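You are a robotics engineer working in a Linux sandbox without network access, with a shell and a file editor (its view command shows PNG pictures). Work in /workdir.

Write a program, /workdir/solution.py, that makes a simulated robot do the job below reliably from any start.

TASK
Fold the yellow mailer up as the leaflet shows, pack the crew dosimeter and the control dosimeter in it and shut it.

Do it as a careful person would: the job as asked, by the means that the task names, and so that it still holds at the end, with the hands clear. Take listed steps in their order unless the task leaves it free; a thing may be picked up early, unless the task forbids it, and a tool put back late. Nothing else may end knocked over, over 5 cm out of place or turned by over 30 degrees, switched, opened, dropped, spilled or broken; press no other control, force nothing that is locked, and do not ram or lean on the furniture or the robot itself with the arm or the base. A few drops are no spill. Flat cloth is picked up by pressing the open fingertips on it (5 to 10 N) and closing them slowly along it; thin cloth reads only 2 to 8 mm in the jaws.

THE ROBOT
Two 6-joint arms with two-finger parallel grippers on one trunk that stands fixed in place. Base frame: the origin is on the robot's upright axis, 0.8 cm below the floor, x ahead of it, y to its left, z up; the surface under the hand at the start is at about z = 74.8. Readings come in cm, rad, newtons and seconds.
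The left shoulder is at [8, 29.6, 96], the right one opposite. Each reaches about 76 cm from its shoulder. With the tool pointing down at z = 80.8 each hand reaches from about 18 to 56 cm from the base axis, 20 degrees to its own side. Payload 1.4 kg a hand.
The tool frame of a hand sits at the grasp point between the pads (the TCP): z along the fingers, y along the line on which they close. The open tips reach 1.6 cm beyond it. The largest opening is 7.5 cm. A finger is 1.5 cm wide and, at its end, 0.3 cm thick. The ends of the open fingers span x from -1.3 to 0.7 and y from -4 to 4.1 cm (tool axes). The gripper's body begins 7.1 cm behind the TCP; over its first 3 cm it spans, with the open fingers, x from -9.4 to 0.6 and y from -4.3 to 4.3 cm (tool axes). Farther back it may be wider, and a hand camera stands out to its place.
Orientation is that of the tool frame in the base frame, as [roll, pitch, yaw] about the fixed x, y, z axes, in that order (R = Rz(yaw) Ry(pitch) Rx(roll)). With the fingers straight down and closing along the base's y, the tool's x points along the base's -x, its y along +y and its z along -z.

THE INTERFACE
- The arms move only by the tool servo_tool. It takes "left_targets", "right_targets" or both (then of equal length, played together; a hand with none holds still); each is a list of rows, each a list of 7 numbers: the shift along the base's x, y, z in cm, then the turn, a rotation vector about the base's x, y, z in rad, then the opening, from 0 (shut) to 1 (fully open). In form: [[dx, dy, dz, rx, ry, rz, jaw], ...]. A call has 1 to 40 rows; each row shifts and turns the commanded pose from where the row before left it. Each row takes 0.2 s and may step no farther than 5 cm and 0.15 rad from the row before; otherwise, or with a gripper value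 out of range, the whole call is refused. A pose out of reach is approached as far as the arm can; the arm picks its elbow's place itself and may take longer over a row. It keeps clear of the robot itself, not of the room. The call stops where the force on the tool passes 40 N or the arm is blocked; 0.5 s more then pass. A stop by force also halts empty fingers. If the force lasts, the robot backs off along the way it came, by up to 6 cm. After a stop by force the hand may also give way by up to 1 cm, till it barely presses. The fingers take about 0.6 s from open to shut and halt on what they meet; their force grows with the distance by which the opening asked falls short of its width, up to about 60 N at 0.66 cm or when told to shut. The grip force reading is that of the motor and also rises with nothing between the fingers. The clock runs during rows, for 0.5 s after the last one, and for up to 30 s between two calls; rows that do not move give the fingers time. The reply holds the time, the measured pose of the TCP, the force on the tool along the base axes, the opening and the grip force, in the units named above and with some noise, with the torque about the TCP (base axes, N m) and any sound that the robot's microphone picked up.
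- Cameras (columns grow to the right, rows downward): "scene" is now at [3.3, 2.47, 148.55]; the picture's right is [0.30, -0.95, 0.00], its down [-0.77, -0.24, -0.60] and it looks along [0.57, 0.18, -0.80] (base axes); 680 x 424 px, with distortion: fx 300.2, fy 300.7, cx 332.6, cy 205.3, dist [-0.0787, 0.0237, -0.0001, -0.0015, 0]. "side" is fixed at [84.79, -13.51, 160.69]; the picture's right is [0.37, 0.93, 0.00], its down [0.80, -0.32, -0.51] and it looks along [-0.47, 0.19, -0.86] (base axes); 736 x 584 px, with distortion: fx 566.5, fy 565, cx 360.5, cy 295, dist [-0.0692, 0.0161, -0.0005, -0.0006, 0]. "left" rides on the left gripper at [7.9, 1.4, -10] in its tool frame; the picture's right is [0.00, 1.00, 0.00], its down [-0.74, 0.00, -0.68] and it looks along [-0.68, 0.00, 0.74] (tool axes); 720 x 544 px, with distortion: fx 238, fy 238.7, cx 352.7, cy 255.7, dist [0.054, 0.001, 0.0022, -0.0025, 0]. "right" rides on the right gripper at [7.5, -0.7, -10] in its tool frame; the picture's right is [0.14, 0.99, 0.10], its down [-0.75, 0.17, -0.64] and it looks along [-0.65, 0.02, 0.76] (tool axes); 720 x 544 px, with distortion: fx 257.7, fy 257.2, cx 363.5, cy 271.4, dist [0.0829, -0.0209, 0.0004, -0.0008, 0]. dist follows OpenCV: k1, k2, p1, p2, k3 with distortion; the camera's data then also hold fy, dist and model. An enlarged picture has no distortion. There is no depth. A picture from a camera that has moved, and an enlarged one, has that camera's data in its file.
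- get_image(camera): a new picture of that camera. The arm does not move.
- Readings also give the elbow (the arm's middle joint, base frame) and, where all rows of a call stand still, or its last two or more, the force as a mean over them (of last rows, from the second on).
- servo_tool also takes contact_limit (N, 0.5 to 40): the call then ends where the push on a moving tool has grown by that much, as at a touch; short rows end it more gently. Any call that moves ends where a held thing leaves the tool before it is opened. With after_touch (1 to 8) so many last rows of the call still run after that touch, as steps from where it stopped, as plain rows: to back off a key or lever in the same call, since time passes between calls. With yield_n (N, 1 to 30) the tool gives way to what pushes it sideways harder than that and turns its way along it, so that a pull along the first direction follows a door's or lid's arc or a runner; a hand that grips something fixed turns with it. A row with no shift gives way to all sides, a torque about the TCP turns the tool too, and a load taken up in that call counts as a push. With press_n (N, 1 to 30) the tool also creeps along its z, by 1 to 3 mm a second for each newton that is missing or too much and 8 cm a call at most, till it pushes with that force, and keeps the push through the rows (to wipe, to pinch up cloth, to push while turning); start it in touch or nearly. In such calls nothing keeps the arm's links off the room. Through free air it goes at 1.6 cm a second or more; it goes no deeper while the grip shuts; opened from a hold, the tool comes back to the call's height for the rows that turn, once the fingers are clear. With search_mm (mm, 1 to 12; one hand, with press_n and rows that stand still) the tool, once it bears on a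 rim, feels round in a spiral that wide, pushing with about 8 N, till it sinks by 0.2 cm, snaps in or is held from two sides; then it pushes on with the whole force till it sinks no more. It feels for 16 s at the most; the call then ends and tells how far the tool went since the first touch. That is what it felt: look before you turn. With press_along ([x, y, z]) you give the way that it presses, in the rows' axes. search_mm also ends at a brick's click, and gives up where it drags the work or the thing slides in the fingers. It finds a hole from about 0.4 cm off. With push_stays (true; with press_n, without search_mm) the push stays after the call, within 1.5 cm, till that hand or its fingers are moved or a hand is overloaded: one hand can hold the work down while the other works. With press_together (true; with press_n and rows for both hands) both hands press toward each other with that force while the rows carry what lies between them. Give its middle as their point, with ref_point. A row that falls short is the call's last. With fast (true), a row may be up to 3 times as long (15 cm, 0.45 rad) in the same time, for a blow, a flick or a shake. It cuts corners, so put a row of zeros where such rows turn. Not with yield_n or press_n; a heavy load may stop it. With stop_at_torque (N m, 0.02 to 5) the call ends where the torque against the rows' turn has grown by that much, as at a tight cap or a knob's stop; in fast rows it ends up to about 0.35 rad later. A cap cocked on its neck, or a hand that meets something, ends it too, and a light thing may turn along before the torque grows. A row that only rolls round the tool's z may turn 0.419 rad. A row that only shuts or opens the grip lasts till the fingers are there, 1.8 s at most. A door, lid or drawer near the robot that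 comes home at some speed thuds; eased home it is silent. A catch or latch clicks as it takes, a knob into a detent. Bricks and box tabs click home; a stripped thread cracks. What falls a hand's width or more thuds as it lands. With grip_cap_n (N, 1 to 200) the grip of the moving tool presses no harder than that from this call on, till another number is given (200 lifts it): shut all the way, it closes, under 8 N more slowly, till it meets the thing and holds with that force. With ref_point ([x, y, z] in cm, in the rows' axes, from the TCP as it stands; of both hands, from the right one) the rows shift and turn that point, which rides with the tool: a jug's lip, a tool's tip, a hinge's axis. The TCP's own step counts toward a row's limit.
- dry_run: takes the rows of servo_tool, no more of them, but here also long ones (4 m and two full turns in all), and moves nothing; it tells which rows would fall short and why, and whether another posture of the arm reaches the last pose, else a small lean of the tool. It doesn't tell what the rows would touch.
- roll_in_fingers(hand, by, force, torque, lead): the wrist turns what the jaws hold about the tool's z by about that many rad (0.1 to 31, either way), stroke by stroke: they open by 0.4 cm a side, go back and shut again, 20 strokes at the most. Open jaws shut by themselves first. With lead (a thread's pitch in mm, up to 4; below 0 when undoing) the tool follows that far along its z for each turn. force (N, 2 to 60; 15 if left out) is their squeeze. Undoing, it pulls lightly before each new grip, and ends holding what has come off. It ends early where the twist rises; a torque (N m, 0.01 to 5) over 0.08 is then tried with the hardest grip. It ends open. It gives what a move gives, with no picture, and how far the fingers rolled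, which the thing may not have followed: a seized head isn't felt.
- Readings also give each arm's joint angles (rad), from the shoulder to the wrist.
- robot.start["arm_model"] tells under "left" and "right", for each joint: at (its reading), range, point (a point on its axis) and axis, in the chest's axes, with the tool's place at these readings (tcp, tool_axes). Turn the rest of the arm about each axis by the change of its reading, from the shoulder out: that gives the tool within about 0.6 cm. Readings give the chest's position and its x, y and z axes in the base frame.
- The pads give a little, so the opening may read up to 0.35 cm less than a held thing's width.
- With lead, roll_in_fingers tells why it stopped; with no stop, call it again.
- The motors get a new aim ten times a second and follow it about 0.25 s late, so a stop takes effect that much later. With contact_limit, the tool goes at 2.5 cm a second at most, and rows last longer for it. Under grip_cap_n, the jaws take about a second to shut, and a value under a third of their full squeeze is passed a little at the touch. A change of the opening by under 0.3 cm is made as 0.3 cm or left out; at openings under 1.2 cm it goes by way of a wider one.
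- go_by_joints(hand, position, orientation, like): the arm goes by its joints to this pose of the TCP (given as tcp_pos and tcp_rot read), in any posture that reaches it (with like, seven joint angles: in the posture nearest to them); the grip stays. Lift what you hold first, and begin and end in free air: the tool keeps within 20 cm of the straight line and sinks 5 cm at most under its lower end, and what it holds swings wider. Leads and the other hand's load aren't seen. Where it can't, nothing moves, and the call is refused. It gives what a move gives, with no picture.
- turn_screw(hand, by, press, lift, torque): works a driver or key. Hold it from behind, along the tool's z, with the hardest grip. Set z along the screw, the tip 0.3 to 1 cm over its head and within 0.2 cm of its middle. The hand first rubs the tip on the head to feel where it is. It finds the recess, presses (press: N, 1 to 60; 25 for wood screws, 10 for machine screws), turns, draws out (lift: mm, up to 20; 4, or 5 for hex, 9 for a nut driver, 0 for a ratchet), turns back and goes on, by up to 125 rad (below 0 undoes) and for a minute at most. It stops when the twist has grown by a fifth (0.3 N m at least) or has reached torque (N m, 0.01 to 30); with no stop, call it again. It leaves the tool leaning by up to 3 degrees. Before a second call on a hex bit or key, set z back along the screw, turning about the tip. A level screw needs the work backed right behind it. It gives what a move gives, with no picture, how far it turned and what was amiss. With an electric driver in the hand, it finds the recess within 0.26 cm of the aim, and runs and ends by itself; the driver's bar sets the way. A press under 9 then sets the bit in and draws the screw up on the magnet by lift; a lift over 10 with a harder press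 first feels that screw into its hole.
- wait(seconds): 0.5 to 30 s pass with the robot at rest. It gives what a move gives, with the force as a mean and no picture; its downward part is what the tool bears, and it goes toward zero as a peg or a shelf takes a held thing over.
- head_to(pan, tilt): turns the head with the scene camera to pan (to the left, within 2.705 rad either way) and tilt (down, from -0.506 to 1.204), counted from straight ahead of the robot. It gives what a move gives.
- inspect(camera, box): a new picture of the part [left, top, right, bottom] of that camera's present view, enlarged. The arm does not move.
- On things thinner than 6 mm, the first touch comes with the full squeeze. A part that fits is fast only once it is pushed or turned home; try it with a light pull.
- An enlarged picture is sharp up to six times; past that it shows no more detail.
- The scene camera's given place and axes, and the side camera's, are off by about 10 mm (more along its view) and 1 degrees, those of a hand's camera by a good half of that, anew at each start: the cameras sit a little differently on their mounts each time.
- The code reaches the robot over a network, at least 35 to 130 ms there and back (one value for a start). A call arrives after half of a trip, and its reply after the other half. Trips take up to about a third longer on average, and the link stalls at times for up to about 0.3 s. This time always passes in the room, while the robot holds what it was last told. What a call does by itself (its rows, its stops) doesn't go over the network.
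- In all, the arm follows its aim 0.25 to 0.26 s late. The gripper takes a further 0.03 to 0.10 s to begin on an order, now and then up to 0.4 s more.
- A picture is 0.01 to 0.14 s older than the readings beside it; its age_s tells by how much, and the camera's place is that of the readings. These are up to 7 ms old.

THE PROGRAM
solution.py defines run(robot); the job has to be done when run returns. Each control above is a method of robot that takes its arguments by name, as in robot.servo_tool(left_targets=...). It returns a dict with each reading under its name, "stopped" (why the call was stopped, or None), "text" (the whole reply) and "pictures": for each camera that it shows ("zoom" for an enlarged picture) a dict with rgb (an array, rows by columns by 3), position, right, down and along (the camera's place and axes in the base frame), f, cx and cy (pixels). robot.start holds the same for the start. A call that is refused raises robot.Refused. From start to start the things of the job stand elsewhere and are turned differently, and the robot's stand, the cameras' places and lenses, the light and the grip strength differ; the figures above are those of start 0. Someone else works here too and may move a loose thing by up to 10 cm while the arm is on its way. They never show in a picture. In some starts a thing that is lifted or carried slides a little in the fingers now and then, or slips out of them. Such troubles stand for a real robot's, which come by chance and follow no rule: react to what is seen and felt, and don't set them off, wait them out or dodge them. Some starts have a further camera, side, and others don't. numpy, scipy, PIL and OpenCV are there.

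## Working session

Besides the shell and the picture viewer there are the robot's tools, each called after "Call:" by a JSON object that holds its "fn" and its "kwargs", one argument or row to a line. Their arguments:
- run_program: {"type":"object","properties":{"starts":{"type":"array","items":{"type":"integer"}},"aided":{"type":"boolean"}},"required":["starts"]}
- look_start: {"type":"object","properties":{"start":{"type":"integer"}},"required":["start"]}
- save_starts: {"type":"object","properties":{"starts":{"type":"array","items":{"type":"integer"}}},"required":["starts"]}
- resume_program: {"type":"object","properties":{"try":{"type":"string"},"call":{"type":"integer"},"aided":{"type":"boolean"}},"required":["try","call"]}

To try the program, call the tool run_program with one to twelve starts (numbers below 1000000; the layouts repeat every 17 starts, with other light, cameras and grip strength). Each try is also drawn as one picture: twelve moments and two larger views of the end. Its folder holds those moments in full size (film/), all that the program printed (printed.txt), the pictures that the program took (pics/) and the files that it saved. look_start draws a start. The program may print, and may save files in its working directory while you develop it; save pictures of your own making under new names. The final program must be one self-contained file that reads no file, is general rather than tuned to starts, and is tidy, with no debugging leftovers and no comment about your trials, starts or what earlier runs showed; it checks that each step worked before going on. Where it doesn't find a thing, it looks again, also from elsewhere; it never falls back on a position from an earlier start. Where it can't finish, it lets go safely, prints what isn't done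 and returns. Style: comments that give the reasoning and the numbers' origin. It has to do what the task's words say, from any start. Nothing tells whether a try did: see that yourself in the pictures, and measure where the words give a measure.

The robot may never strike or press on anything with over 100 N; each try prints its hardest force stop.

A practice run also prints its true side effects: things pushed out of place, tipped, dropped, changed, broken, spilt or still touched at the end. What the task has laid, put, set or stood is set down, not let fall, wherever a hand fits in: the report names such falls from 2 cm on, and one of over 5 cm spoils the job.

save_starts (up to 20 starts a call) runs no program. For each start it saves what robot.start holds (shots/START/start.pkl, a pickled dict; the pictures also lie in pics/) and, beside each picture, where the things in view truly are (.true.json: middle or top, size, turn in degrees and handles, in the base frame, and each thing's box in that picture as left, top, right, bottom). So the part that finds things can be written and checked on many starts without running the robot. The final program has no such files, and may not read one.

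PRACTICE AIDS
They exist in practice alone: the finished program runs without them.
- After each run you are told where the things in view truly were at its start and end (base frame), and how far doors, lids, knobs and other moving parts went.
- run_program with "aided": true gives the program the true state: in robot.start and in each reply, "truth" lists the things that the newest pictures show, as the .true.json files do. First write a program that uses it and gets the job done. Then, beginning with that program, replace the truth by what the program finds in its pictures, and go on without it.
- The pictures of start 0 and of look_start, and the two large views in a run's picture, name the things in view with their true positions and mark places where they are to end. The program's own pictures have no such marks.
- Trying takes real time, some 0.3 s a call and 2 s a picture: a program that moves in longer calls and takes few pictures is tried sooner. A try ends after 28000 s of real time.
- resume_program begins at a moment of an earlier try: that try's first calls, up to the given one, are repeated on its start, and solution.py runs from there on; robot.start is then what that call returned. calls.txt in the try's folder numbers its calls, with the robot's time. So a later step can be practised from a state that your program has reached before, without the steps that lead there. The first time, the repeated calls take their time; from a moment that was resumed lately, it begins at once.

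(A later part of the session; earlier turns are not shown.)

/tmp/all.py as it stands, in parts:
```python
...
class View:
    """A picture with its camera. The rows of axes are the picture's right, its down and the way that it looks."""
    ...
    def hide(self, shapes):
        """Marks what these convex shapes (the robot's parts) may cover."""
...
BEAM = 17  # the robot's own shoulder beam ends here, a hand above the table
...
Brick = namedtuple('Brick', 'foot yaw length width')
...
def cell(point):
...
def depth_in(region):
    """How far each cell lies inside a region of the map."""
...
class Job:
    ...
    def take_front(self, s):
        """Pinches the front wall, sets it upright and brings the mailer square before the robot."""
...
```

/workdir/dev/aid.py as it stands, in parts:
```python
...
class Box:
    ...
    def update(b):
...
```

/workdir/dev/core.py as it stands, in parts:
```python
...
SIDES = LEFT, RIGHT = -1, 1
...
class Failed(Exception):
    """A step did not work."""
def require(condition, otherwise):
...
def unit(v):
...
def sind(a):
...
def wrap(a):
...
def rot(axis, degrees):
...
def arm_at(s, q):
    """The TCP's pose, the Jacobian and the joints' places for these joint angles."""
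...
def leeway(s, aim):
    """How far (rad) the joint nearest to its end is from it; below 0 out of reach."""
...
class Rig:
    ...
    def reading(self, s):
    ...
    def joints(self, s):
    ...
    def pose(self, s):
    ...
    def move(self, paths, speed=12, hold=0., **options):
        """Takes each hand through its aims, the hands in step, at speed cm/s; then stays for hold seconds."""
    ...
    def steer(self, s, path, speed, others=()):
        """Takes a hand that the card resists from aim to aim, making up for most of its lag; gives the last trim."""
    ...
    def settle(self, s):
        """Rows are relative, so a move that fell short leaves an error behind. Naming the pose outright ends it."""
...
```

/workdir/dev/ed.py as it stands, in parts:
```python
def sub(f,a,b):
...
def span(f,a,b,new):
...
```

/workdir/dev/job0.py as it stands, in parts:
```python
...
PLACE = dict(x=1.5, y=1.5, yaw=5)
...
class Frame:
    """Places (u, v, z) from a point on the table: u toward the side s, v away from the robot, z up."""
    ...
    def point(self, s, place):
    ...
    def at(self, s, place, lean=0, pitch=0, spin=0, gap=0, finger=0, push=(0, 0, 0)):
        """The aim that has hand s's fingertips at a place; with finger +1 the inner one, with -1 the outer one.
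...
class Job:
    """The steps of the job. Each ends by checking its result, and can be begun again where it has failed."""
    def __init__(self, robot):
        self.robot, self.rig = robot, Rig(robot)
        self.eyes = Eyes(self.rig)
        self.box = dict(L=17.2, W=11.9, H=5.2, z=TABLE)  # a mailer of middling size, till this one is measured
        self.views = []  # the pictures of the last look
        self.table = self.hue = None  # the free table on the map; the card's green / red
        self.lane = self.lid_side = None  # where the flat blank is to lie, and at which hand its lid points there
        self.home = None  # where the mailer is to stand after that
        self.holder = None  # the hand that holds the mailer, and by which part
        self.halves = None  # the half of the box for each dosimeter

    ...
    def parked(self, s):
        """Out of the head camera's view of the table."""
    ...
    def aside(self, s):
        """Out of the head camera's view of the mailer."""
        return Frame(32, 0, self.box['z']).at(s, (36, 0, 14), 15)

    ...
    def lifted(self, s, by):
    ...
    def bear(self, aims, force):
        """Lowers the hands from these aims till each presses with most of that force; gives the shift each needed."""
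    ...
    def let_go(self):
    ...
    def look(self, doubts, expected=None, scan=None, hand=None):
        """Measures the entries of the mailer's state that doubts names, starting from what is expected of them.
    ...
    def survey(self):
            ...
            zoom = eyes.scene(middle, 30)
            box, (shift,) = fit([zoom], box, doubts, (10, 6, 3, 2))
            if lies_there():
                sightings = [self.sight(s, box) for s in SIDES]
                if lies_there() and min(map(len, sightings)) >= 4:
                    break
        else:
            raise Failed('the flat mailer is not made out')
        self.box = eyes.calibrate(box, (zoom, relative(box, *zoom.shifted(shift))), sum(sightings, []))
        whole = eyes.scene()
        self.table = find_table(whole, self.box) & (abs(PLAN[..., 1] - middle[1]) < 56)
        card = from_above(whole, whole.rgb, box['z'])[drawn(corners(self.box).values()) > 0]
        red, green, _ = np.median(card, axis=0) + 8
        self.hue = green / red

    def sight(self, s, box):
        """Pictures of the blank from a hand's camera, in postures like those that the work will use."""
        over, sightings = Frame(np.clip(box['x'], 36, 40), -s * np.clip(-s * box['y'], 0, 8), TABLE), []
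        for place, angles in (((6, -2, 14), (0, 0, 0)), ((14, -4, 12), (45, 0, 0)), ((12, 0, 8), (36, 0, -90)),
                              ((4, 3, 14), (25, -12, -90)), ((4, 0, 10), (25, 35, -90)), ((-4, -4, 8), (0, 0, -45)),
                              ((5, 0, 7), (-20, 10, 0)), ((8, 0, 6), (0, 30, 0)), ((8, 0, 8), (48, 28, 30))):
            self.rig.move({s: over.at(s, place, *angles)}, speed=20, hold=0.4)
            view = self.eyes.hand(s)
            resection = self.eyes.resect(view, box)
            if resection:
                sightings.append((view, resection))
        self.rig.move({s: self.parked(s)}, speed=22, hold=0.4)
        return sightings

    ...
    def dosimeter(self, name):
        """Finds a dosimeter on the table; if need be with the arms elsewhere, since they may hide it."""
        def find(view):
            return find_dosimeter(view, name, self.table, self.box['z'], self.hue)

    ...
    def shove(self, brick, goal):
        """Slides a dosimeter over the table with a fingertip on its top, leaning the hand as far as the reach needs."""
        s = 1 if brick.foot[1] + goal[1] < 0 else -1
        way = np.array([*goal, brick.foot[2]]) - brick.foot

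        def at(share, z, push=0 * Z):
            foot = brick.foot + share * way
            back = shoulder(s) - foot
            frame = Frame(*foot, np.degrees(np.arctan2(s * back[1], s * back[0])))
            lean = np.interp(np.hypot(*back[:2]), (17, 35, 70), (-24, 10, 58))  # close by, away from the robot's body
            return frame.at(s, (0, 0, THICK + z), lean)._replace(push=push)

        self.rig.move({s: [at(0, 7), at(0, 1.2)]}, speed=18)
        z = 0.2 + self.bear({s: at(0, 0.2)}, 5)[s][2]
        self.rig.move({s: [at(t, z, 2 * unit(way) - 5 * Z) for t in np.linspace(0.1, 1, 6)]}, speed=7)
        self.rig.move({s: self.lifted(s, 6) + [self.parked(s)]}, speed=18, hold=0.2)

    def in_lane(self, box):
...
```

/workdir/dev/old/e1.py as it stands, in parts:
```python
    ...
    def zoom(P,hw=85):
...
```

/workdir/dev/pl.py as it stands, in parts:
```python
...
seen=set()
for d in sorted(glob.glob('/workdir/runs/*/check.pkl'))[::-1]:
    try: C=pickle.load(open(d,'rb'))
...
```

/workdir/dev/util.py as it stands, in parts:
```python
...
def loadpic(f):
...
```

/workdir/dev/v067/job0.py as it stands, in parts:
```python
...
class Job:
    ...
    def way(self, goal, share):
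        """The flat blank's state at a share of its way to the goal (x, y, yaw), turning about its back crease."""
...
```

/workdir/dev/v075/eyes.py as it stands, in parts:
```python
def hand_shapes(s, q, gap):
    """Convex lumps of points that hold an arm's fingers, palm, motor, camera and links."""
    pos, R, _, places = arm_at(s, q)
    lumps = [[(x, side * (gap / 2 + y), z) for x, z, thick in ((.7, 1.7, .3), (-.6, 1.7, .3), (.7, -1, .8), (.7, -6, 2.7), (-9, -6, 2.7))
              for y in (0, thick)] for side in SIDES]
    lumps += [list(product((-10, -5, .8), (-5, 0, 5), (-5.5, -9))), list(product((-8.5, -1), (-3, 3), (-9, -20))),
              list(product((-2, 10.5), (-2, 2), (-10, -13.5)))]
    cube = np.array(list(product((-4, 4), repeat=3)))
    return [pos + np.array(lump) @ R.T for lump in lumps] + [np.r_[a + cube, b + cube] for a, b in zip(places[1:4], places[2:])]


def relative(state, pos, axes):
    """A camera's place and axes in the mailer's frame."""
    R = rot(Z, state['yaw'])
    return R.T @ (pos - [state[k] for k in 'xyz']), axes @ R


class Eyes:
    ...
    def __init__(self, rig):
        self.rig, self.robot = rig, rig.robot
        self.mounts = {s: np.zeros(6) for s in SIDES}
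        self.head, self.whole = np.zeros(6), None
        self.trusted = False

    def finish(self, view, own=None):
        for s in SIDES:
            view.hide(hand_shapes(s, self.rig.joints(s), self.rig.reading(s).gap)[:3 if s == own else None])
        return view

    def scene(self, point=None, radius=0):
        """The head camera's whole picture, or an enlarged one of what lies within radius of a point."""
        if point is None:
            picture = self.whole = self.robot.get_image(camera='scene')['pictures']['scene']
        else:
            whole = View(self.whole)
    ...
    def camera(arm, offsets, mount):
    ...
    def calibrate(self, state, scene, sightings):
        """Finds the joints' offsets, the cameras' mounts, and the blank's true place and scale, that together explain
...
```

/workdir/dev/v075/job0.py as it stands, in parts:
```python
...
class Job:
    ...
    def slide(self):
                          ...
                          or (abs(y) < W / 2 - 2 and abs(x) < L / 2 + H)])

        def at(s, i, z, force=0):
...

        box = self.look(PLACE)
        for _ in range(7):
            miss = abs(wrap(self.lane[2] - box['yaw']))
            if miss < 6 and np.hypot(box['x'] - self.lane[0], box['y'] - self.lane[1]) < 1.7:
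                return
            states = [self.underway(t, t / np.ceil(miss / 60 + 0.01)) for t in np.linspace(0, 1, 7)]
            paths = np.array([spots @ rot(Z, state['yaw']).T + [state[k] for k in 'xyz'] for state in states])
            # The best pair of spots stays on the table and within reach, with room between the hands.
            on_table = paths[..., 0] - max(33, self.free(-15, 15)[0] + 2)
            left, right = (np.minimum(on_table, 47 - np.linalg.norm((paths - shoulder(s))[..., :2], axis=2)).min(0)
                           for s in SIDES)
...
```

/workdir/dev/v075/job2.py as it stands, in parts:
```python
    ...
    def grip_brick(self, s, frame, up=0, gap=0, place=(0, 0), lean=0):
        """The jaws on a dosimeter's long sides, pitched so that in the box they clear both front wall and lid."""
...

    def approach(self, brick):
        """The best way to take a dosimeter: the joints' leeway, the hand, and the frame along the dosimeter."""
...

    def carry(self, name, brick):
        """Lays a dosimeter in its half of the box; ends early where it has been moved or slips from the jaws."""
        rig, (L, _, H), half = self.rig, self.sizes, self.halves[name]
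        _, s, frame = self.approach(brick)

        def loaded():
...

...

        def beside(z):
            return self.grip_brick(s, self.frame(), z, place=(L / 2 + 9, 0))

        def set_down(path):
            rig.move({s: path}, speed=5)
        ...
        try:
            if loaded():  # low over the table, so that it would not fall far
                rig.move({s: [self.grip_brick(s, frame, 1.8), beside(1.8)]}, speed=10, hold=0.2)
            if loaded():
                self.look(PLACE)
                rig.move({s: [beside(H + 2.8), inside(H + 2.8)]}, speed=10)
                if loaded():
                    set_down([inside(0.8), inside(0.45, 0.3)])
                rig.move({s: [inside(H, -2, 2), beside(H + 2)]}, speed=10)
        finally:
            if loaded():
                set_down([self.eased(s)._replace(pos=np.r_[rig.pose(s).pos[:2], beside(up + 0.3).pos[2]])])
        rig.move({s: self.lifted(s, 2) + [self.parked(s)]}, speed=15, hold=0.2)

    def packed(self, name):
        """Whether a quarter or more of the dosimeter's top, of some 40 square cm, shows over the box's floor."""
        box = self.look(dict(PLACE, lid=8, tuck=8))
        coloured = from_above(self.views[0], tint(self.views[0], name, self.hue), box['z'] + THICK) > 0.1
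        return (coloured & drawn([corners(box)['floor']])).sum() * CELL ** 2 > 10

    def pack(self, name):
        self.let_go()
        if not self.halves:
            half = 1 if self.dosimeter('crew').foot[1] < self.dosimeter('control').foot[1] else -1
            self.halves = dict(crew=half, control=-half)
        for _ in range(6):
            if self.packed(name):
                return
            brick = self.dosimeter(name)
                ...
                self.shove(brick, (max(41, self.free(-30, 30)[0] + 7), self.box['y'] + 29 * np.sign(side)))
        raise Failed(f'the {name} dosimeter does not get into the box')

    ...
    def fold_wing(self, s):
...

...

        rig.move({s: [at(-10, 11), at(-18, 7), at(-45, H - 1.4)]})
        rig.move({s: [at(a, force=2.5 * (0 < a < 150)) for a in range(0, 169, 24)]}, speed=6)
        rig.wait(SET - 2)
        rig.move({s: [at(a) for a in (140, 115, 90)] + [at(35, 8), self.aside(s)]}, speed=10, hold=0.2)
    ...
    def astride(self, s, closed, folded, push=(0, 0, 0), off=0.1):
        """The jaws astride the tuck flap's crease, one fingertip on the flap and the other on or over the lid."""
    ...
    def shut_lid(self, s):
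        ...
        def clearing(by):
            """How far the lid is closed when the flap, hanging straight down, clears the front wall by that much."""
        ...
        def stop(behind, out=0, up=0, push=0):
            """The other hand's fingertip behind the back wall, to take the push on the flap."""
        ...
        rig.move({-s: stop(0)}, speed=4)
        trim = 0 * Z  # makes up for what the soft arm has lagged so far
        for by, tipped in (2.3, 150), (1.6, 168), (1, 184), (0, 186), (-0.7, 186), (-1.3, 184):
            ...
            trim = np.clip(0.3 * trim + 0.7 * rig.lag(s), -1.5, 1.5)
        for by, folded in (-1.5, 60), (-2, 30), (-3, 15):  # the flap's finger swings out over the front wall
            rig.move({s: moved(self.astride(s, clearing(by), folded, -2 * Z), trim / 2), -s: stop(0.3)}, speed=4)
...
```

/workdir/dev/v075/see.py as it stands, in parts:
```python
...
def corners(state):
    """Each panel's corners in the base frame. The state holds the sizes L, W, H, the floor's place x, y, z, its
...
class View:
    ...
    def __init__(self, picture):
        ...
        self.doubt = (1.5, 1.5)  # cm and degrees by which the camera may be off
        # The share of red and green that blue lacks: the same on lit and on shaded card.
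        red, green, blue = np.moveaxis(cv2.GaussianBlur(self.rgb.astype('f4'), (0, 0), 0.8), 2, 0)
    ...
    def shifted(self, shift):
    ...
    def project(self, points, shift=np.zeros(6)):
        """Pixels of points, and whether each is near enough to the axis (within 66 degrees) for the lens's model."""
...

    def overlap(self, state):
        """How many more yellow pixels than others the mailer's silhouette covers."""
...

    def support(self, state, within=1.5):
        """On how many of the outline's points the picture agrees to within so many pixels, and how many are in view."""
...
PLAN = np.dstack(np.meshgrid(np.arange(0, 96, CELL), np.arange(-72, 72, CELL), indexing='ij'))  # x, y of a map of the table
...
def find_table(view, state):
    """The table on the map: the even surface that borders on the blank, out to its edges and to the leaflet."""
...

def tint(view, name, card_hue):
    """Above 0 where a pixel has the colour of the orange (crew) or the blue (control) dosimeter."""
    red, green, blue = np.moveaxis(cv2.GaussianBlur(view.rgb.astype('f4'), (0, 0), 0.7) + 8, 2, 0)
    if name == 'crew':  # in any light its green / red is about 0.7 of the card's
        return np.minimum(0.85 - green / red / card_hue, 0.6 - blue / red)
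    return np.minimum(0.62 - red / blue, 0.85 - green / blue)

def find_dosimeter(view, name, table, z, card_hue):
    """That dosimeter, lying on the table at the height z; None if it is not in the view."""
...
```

```bash
cd /workdir/dev && cat > /tmp/e.py <<'E'
from ed import *
span('see.py','    def overlap(self','    def support(','''    def silhouette(self, state):
        """The pixels that the mailer covers and the robot does not."""
        cover = np.zeros_like(self.hidden)
        for ring in corners(state).values():
            cv2.fillPoly(cover, [np.round(self.project(ring)[0]).astype('i4')], 1)
        return cover > self.hidden

    def overlap(self, state):
        """How many more yellow pixels than others the mailer's silhouette covers."""
        card = np.percentile(self.yellow, 99.5)  # it fills a hundredth of the picture at least
        return np.sign(self.yellow[self.silhouette(state)] - 0.62 * card).sum()

''')
sub('see.py',"""        # The share of red and green that blue""","""        self.card_hue = None  # the card's green / red under this camera's colour cast
        # The share of red and green that blue""")
sub('see.py','def tint(view, name, card_hue):','def tint(view, name):')
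sub('see.py','green / red / card_hue,','green / red / view.card_hue,')
sub('see.py','def find_dosimeter(view, name, table, z, card_hue):','def find_dosimeter(view, name, table, z):')
sub('see.py','tint(view, name, card_hue)\n','tint(view, name)\n')
sub('eyes.py',"""        self.trusted = False
""","""        self.hues = {}  # by hand, and under None the head's
        self.trusted = False
""")
sub('eyes.py',"""else None])
        return view
""","""else None])
        view.card_hue = self.hues.get(own)
        return view

    def learn_hue(self, views, state, own=None):
        red, green, _ = np.median(np.vstack([view.rgb[view.silhouette(state)] for view in views]), axis=0) + 8
        self.hues[own] = green / red
""")
sub('job0.py',"""        self.table = self.hue = None  # the free table on the map; the card's green / red
""","""        self.table = None  # the free table, on the map
""")
span('job0.py',"        self.box = eyes.calibrate(","    def sight(",'''        eyes.learn_hue([zoom], box)
        for s, pairs in zip(SIDES, sightings):
            eyes.learn_hue([view for view, _ in pairs], box, s)
        self.box = eyes.calibrate(box, (zoom, relative(box, *zoom.shifted(shift))), sum(sightings, []))
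        self.table = find_table(eyes.scene(), self.box) & (abs(PLAN[..., 1] - middle[1]) < 56)

''')
sub('job0.py',"self.box['z'], self.hue)","self.box['z'])")
sub('job2.py',"self.box['z'], self.hue)","self.box['z'])")
sub('job2.py',"name, self.hue)","name)")
E
PYTHONPATH=. python3 /tmp/e.py; cat util.py; ls /workdir/runs/075_start50/pics | grep png | tr '\n' ' ' | cut -c1-1500; sed -n '/== packcrew/,$p' /workdir/runs/075_start50/log.txt | cut -c1-90 | head -12
```

```text
import numpy as np, json, glob, cv2, pickle, sys, os
from PIL import Image
def loadpic(f):
    d=json.load(open(f.replace('.png','.json')))
    for k in ('position','right','down','along','dist'):
        if k in d: d[k]=np.array(d[k],float)
    d['rgb']=np.array(Image.open(f).convert('RGB')); return d
def proj(c,P):
    d=np.atleast_2d(P)-c['position']; z=d@c['along']; x=d@c['right']/z; y=d@c['down']/z
    k1,k2,p1,p2,k3=c.get('dist',np.zeros(5)); r2=x*x+y*y; g=1+k1*r2+k2*r2**2+k3*r2**3
    return np.c_[c['cx']+c['f']*(x*g+2*p1*x*y+p2*(r2+2*x*x)),c['cy']+c.get('fy',c['f'])*(y*g+p1*(r2+2*y*y)+2*p2*x*y)]
def montage(ims,cols,out,w=None):
    w=w or max(i.shape[1] for i in ims)
    ims=[cv2.resize(i,(w,int(i.shape[0]*w/i.shape[1])),interpolation=cv2.INTER_AREA) for i in ims]
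    rows=[]
    for a in range(0,len(ims),cols):
        h=max(i.shape[0] for i in ims[a:a+cols]); R=np.zeros((h,w*cols,3),np.uint8)
        for k,i in enumerate(ims[a:a+cols]): R[:i.shape[0],k*w:k*w+w]=i
        rows.append(R)
    Image.fromarray(np.vstack(rows)).save(out)
000_left.png 000_right.png 000_scene.png 000_side.png 006_scene.png 007_zoom.png 008_zoom.png 010_left.png 013_left.png 015_left.png 018_left.png 020_left.png 023_left.png 025_left.png 027_left.png 030_left.png 034_right.png 036_right.png 039_right.png 041_right.png 043_right.png 046_right.png 048_right.png 050_right.png 053_right.png 055_zoom.png 056_scene.png 057_side.png 058_zoom.png 060_zoom.png 061_scene.png 062_zoom.png 069_scene.png 070_zoom.png 071_scene.png 072_zoom.png 073_zoom.png 075_zoom.png 081_zoom.png 086_zoom.png 087_scene.png 088_zoom.png 094_zoom.png 101_zoom.png 102_scene.png 103_zoom.png 109_zoom.png 110_zoom.png 112_zoom.png 121_zoom.png 137_zoom.png 153_zoom.png 154_zoom.png 159_zoom.png 160_zoom.png 162_zoom.png 167_zoom.png 177_zoom.png 178_zoom.png 181_zoom.png 186_zoom.png 196_zoom.png 197_zoom.png 205_zoom.png 206_zoom.png 213_zoom.png 229_zoom.png 230_zoom.png 233_zoom.png 237_zoom.png 244_zoom.png 245_zoom.png 261_zoom.png 262_zoom.png 265_scene.png 266_zoom.png 267_scene.png 268_zoom.png 269_zoom.png 270_scene.png 271_zoom.png 273_left.png 275_zoom.png 276_scene.png 277_zoom.png 279_left.png 281_zoom.png 282_scene.png 283_zoom.png 285_left.png 287_zoom.png 288_scene.png 289_zoom.png 291_left.png 293_zoom.png 294_scene.png 295_zoom.png 297_left.png 299_zoom.png 300_scene.png 301_zoom.png 303_left.png 305_zoom.png 308_zoom.png 309_scene.png 310_zoom.png 312_left.png 314_zoom.png 315_scene.png 316_zoom.png 318_left.png 320_zoom.png 321_scene.png 32
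== packcrew
490 withdraw:6 l e[-0.1 0.5 -0.3] F[-2 -1 0] :: [39.3 1.1 73.5] -92/0 lfe=90 lbe=90 lO=90 
   LOOK packed:2 [391 393] [39.1 1.3 73.6] -92/0 F=86 B=88 lid=2 tuck=4 lfe=88 lbe=86 lO=8
494 carry:20 l e[-0.1 0.8 -0.1] F[1 0 1] g7.49 :: [39.3 1.1 73.5] -92/0 B=89 tuck=5 lfe=90
499 carry:39 l e[-0.1 0.6 -0.8] F[1 0 1] :: [39.3 1.1 73.5] -92/0 F=89 B=89 tuck=5 lT=86 r
   LOOK packed:2 [399 402] [39.1 1.3 73.6] -92/0 F=86 B=88 lid=2 tuck=4 lfe=88 lbe=86 lO=8
504 carry:20 l e[-0.4 0.8 -0.0] F[-0 -0 -0] g7.46 :: [39.3 1.1 73.5] -92/0 B=89 tuck=5 lfe
508 carry:39 l e[-0.2 0.7 -0.6] F[1 -1 0] :: [39.3 1.1 73.5] -92/0 F=89 B=89 tuck=5 lT=86 
   LOOK packed:2 [400 403] [39.1 1.3 73.6] -92/0 F=86 B=88 lid=2 tuck=4 lfe=88 lbe=86 lO=8
513 carry:20 l e[-0.1 0.9 0.0] F[-1 -0 1] g7.49 :: [39.3 1.1 73.5] -92/0 B=89 tuck=5 lfe=9
518 carry:39 l e[0.2 0.4 -0.5] F[0 0 -0] :: [39.3 1.1 73.5] -92/0 F=89 B=89 tuck=5 lT=86 r
   LOOK packed:2 [400 403] [39.1 1.3 73.6] -92/0 F=86 B=88 lid=2 tuck=4 lfe=88 lbe=86 lO=8
```

```bash
cd /workdir/dev && cat > hue.py <<'E'
from lib import *
for d in sorted(sum((glob.glob(f'/workdir/runs/{a}*') for a in sys.argv[1:]),[])):
    C=pickle.load(open(d+'/check.pkl','rb'))
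    if 'packcrew' not in C: continue
    st=C['packcrew'][1]['job']; out=[]
    for hand in 'left','right':
        fs=sorted(glob.glob(f'{d}/pics/*_{hand}.png'))[1:]
        px=[]
        for f in fs[:9]:
            v=View(loadpic(f)); px.append(v.rgb[v.yellow>.75*np.percentile(v.yellow,99.5)])
        r,g,b=np.median(np.vstack(px),0)+8; out.append(f'| {hand} {g/r:.2f} b{b/r:.2f}')
        for f in fs[9:11]:
            v=View(loadpic(f)); v.card_hue=g/r
            for n in 'crew','control':
                t=tint(v,n); m=t>0
                if m.sum()>3000:
                    R,G,B=np.median(v.rgb[m],0)+8
                    br=find_dosimeter(v,n,st['table'],st['box']['z'])
                    out.append(f"{n} "+(f"{G/R/v.card_hue:.2f} {B/R:.2f}" if n=='crew' else f"{R/B:.2f} {G/B:.2f}")+(' ok' if br else ' --'))
    print(d[14:],f"{st.get('hue',0):.2f}",*out)
E
python3 hue.py 067 068 075
```

```text
067_start34 0.82 | left 0.92 b0.24 | right 0.89 b0.29
067_start37 0.84 | left 0.91 b0.31 crew 0.70 0.24 ok | right 0.79 b0.22 control 0.46 0.59 ok
067_start39 0.86 | left 0.89 b0.35 control 0.44 0.62 ok | right 0.86 b0.32 crew 0.68 0.28 ok
067_start42 0.91 | left 0.84 b0.34 crew 0.74 0.42 ok | right 0.82 b0.40
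068_start36 0.83 | left 0.89 b0.40 crew 0.69 0.37 ok | right 0.77 b0.33 control 0.45 0.61 ok
068_start40 0.82 | left 0.83 b0.32 crew 0.70 0.29 ok crew 0.69 0.29 ok | right 0.84 b0.22 crew 0.79 0.09 -- control 0.34 0.55 ok
068_start41 0.77 | left 0.83 b0.28 crew 0.66 0.26 ok | right 0.75 b0.25 control 0.38 0.59 ok
068_start43 0.92 | left 0.87 b0.24 control 0.34 0.52 ok | right 0.97 b0.30 crew 0.69 0.22 ok
068_start44 0.89 | left 0.80 b0.18 crew 0.69 0.16 ok | right 0.85 b0.27 crew 0.77 0.08 -- control 0.42 0.57 ok
068_start45 0.80 | left 0.79 b0.19 crew 0.70 0.14 ok | right 0.83 b0.27 control 0.32 0.56 ok
075_start38 0.80 | left 0.82 b0.36 crew 0.67 0.33 ok | right 0.83 b0.30 control 0.42 0.64 ok
075_start46 0.82 | left 0.82 b0.37 control 0.41 0.64 ok | right 0.80 b0.36 crew 0.69 0.32 ok
075_start47 0.79 | left 0.77 b0.19 control 0.35 0.57 ok | right 0.75 b0.26 crew 0.73 0.23 ok
075_start50 0.75 | left 0.89 b0.31 crew 0.67 0.24 ok crew 0.68 0.25 ok | right 0.84 b0.37
075_start51 0.84 | left 0.83 b0.19 crew 0.67 0.13 ok | right 0.88 b0.22 control 0.34 0.49 ok
```

```bash
cd /workdir/dev && cat > pl2.py <<'E'
from lib import *
seen=set(); rows=[]
for d in sorted(glob.glob('/workdir/runs/*/check.pkl'))[::-1]:
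    try: C=pickle.load(open(d,'rb')); Ls=pickle.load(open(d.replace('check','looks'),'rb'))
    except Exception: continue
    n=int(d.split('start')[1].split('/')[0])
    if 'slide' not in C or n%17 in seen or 'job' not in C['slide'][1]: continue
    j=C['slide'][1]['job']; seen.add(n%17); T=j['table']; ys=PLAN[0,:,1][T[cell(np.array([42,0]))[0]]>0]
    out=[]
    for nm in 'crew','control':
        P=[l['truth'].get(nm+' dosimeter') for l in (Ls[0],[l for l in Ls if l['tag'].startswith('slide')][0])]
        out.append(' > '.join(dict.fromkeys(f"({p['centre'][0]:.0f},{p['centre'][1]:.0f},{(p['yaw']+90)%180-90:.0f})" for p in P if p)))
    rows.append((n%17,n,j['home'],f'y{ys.min():.0f}..{ys.max():.0f}',*out))
for r in sorted(rows): print(*r)
E
python3 pl2.py
```

```text
0 51 (39, 0) y-34..66 (30,34,55) > (29,46,81) (36,-17,42) > (58,-22,28)
1 35 (37, 6) y-57..55 (49,28,-20) > (56,29,-20) (39,-33,-73) > (40,-46,86)
2 36 (39, 0) y-54..58 (55,28,45) > (59,29,46) (36,-31,84) > (34,-40,66)
3 37 (39, 0) y-46..57 (56,37,-18) (57,-23,17)
4 38 (39, 0) y-57..54 (39,34,-2) > (40,41,8) (25,-36,-37)
5 39 (39, 0) y-50..62 (54,-38,44) (41,41,38)
6 40 (39, 0) y-58..51 (52,22,-2) > (59,25,3) (53,-33,44) > (57,-33,44)
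7 41 (39, 0) y-60..42 (53,24,-6) > (58,24,-5) (26,-37,-35) > (27,-47,-55)
8 42 (42, 0) y-42..69 (57,46,-87) (71,-14,-82)
9 43 (39, 0) y-60..50 (61,-29,-17) (48,26,27) > (58,32,40)
10 44 (39, 0) y-48..58 (32,36,37) > (33,39,42) (38,-18,71) > (58,-22,59)
11 45 (42, 0) y-67..33 (46,21,-67) > (61,23,-61) (43,-33,49) > (43,-47,32)
12 46 (39, 0) y-61..46 (46,-32,29) > (53,-40,22) (44,25,-49) > (58,24,-47)
13 47 (39, 0) y-64..40 (53,-32,60) > (55,-38,53) (36,25,46) > (58,20,61)
14 48 (39, 0) y-59..52 (67,-21,-28) (38,23,20) > (56,26,27)
15 49 (39, 0) y-68..44 (39,-33,-56) > (35,-48,-67) (66,23,-32)
16 50 (39, 0) y-64..47 (57,13,-13) > (62,22,-2) (61,-36,0)
```

```bash
cd /workdir/dev && cat > /tmp/e.py <<'E'
from ed import *
span('job2.py','    def approach(self','    def carry(','''    def beside(self, s, up):
        return self.grip_brick(s, self.frame(), up, place=(self.box['L'] / 2 + self.box['H'] + 7, 0))

    def approach(self, brick):
        """The best way to take a dosimeter: the room that it leaves (cm), the hand, and the frame along the dosimeter."""
        (L, W, H), s = self.sizes, RIGHT if brick.foot[1] < self.box['y'] else LEFT
        card = [self.frame().point(s, (L / 2 + u, v * W, 0))[:2] for u, v in ((0, -0.5), (0, 0), (0, 0.5), (H - 1.7, 0.5))]

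        def room(frame):
            """The hand has to be in reach, ahead of the robot's beam, and clear of wall and wing on its way."""
            reach = 15 * min(leeway(s, self.grip_brick(s, frame, up)) for up in (0, 6)) - 1.2
            hand = np.vstack(hand_shapes(self.grip_brick(s, frame, 0, 7.5)) + hand_shapes(self.beside(s, 0)))
            swept = cv2.convexHull(hand[:, :2].astype('f4'))
            return min(reach, brick.foot[0] - BEAM - 17, *(-cv2.pointPolygonTest(swept, tuple(p), True) for p in card))

        frame = max((Frame(*brick.foot, yaw) for yaw in (brick.yaw - 90, brick.yaw + 90) if sind(yaw) < 0.25), key=room)
        return room(frame), s, frame

''')
sub('job2.py','''        def beside(z):
            return self.grip_brick(s, self.frame(), z, place=(L / 2 + 9, 0))

''','')
sub('job2.py',"rig, (L, _, H), half = self.rig, self.sizes, self.halves[name]","rig, H, half = self.rig, self.box['H'], self.halves[name]")
sub('job2.py',"beside(1.8)","self.beside(s, 1.8)")
sub('job2.py',"[beside(H + 2.8)","[self.beside(s, H + 2.8)")
sub('job2.py'," beside(H + 2)"," self.beside(s, H + 2)")
sub('job2.py'," beside(up + 0.3)"," self.beside(s, up + 0.3)")
sub('job2.py',"""self.table, self.box['z'])
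        if near and np""","""self.table, self.box['z']) or brick
        if np""")
span('job2.py',"        for _ in range(6):\n            if self.packed","        raise Failed(f'the {name} dosimeter does not get","""        for _ in range(7):
            if self.packed(name):
                return
            brick = self.dosimeter(name)
            if self.approach(brick)[0] > 1:
                self.carry(name, brick)
            else:
                self.shove(brick, self.better_place(brick))
""")
sub('job2.py','''    def carry(self''','''    def better_place(self, brick):
        """The nearest place with room to take a dosimeter; but first, one from where the hand can pass the wing."""
        def outside(y):
            return (y - self.box['y']) * np.sign(brick.foot[1] - self.box['y']) - self.box['L'] / 2 - self.box['H']

        spots = PLAN[::5, ::5][((depth_in(self.table) > 4.5) & (outside(PLAN[..., 1]) > 11))[::5, ::5]]
        spots = sorted(spots, key=lambda spot: np.linalg.norm(spot - brick.foot[:2]))
        require(spots, 'there is no room beside the box')
        if outside(brick.foot[1]) < 9.5:
            return spots[0]
        return max(spots, key=lambda spot: min(self.approach(brick._replace(foot=np.r_[spot, brick.foot[2]]))[0], 3))

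    def carry(self''')
span('eyes.py','def hand_shapes','def relative','''def hand_shapes(aim):
    """Convex lumps of points that hold a hand's two fingers, its palm, its motor and its camera."""
    finger = (.7, 1.7, .3), (-.6, 1.7, .3), (.7, -1, .8), (.7, -6, 2.7), (-9, -6, 2.7)  # x, z and the thickness there
    lumps = [[(x, side * (aim.gap / 2 + y), z) for x, z, thick in finger for y in (0, thick)] for side in SIDES]
    lumps += [list(product((-10, -5, .8), (-5, 0, 5), (-5.5, -9))), list(product((-8.5, -1), (-3, 3), (-9, -20))),
              list(product((-2, 10.5), (-2, 2), (-10, -13.5)))]
    return [aim.pos + np.array(lump) @ aim.rot.T for lump in lumps]


def link_shapes(s, q):
    """The same for an arm's links."""
    places, cube = arm_at(s, q)[3], np.array(list(product((-4, 4), repeat=3)))
    return [np.r_[a + cube, b + cube] for a, b in zip(places[1:4], places[2:])]


''')
sub('eyes.py',"""            view.hide(hand_shapes(s, self.rig.joints(s), self.rig.reading(s).gap)[:3 if s == own else None])
""","""            shapes = hand_shapes(self.rig.pose(s)) + link_shapes(s, self.rig.joints(s))
            view.hide(shapes[:3] if s == own else shapes)
""")
sub('job0.py',"""        z = 0.2 + self.bear({s: at(0, 0.2)}, 5)[s][2]
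        self.rig.move({s: [at(t, z, 2 * unit(way) - 5 * Z) for t in np.linspace(0.1, 1, 6)]}, speed=7)
        self.rig.move({s: self.lifted(s, 6) + [self.parked(s)]}, speed=18, hold=0.2)
""","""        with suppress(Failed):  # it may have been moved meanwhile; the caller looks again in any case
            z = 0.2 + self.bear({s: at(0, 0.2)}, 5)[s][2]
            self.rig.move({s: [at(t, z, 2 * unit(way) - 5 * Z) for t in np.linspace(0.1, 1, 6)]}, speed=7)
        self.rig.move({s: self.lifted(s, 6) + [self.parked(s)]}, speed=18)
        self.rig.settle(s)
""")
sub('job2.py',"""        self.let_go()
        self.look(dict(PLACE, lid=8, tuck=5), dict(front=90, back=89))
""","""        self.let_go()
        box = self.look(dict(PLACE, lid=8, tuck=5), dict(front=90, back=89))
        if abs(wrap(box['yaw'] + 90)) > 7 or np.hypot(box['x'] - self.home[0], box['y'] - self.home[1]) > 3:
            self.take_front(s)
            self.let_go()
            self.look(dict(PLACE, lid=8, tuck=5))
""")
sub('job2.py',"""        rig.move({s: [at(a, force=2.5 * (0 < a < 150)) for a in range(0, 169, 24)]}, speed=6)
""","""        rig.steer(s, [at(a, force=2 * (0 < a < 150)) for a in range(0, 145, 18)], speed=6)
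        rig.move({s: at(168)}, speed=6)
""")
span('job2.py',"        trim = 0 * Z  # makes","        for by, folded in (-1.5","""        marks = (2.3, 150), (1.6, 168), (1, 184), (0, 186), (-0.7, 186), (-1.3, 184)
        steering = [self.astride(s, clearing(by), tipped - clearing(by), (0, 2.5, -1.5)) for by, tipped in marks]
        trim = rig.steer(s, steering, speed=4, others={-s: stop(0, push=2.5)})
""")
E
PYTHONPATH=. python3 /tmp/e.py; cat > pl3.py <<'E'
from lib import *
import time
seen=set(); rows=[]
for d in sorted(glob.glob('/workdir/runs/*/check.pkl'))[::-1]:
    try: C=pickle.load(open(d,'rb')); Ls=pickle.load(open(d.replace('check','looks'),'rb'))
    except Exception: continue
    n=int(d.split('start')[1].split('/')[0])
    if 'slide' not in C or n%17 in seen or 'job' not in C['slide'][1]: continue
    j=Job.__new__(Job); vars(j).update(C['slide'][1]['job']); seen.add(n%17); j.box.update(x=j.home[0],y=j.home[1],yaw=-90)
    out=[]; t=time.time()
    for nm in 'crew','control':
        p=[l for l in Ls if l['tag'].startswith('slide')][0]['truth'][nm+' dosimeter']; b=Brick(np.array([*p['centre'][:2],j.box['z']]),p['yaw'],8,4.7); o=[]
        for k in range(4):
            r=j.approach(b)[0]; o.append(f"({b.foot[0]:.0f},{b.foot[1]:.0f}){r:.1f}")
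            if r>1: break
            b=b._replace(foot=np.r_[j.better_place(b),b.foot[2]])
        out.append(f'{(b.yaw+90)%180-90:.0f}:'+'>'.join(o))
    rows.append((n%17,*out,round(time.time()-t,1)))
for r in sorted(rows): print(*r)
E
python3 pl3.py
```

```text
0 81:(29,46)-4.9>(38,46)4.0 28:(58,-22)2.8 0.7
1 -20:(56,29)3.6 86:(40,-46)4.2 0.0
2 46:(59,29)3.2 66:(34,-40)-0.2>(38,-40)4.0 0.3
3 -18:(56,37)4.1 17:(57,-23)3.6 0.0
4 8:(40,41)4.4 -37:(25,-36)-9.3>(38,-36)4.0 0.3
5 44:(54,-38)4.0 38:(41,41)4.0 0.0
6 3:(59,25)4.1 44:(57,-33)4.4 0.0
7 -5:(58,24)3.9 -55:(27,-47)-7.2>(38,-48)4.0 0.4
8 -87:(57,46)2.4 -82:(71,-14)-16.2>(70,-26)-16.2>(58,-34)3.2 0.2
9 -17:(61,-29)4.3 40:(58,32)4.4 0.0
10 42:(33,39)-1.4>(38,40)4.0 59:(58,-22)3.7 0.3
11 -61:(61,23)3.8 32:(43,-47)4.1 0.0
12 22:(53,-40)3.9 -47:(58,24)3.9 0.0
13 53:(55,-38)4.3 61:(58,20)-5.1>(58,26)-0.8>(58,32)3.4 0.1
14 -28:(67,-21)-16.2>(66,-26)3.3 27:(56,26)3.9 0.0
15 -67:(35,-48)1.1 -32:(66,23)3.7 0.0
16 -2:(62,22)3.2 0:(61,-36)4.2 0.0
```

```bash
cd /workdir/dev && python3 mk.py ..
```

```text
(no output)
```

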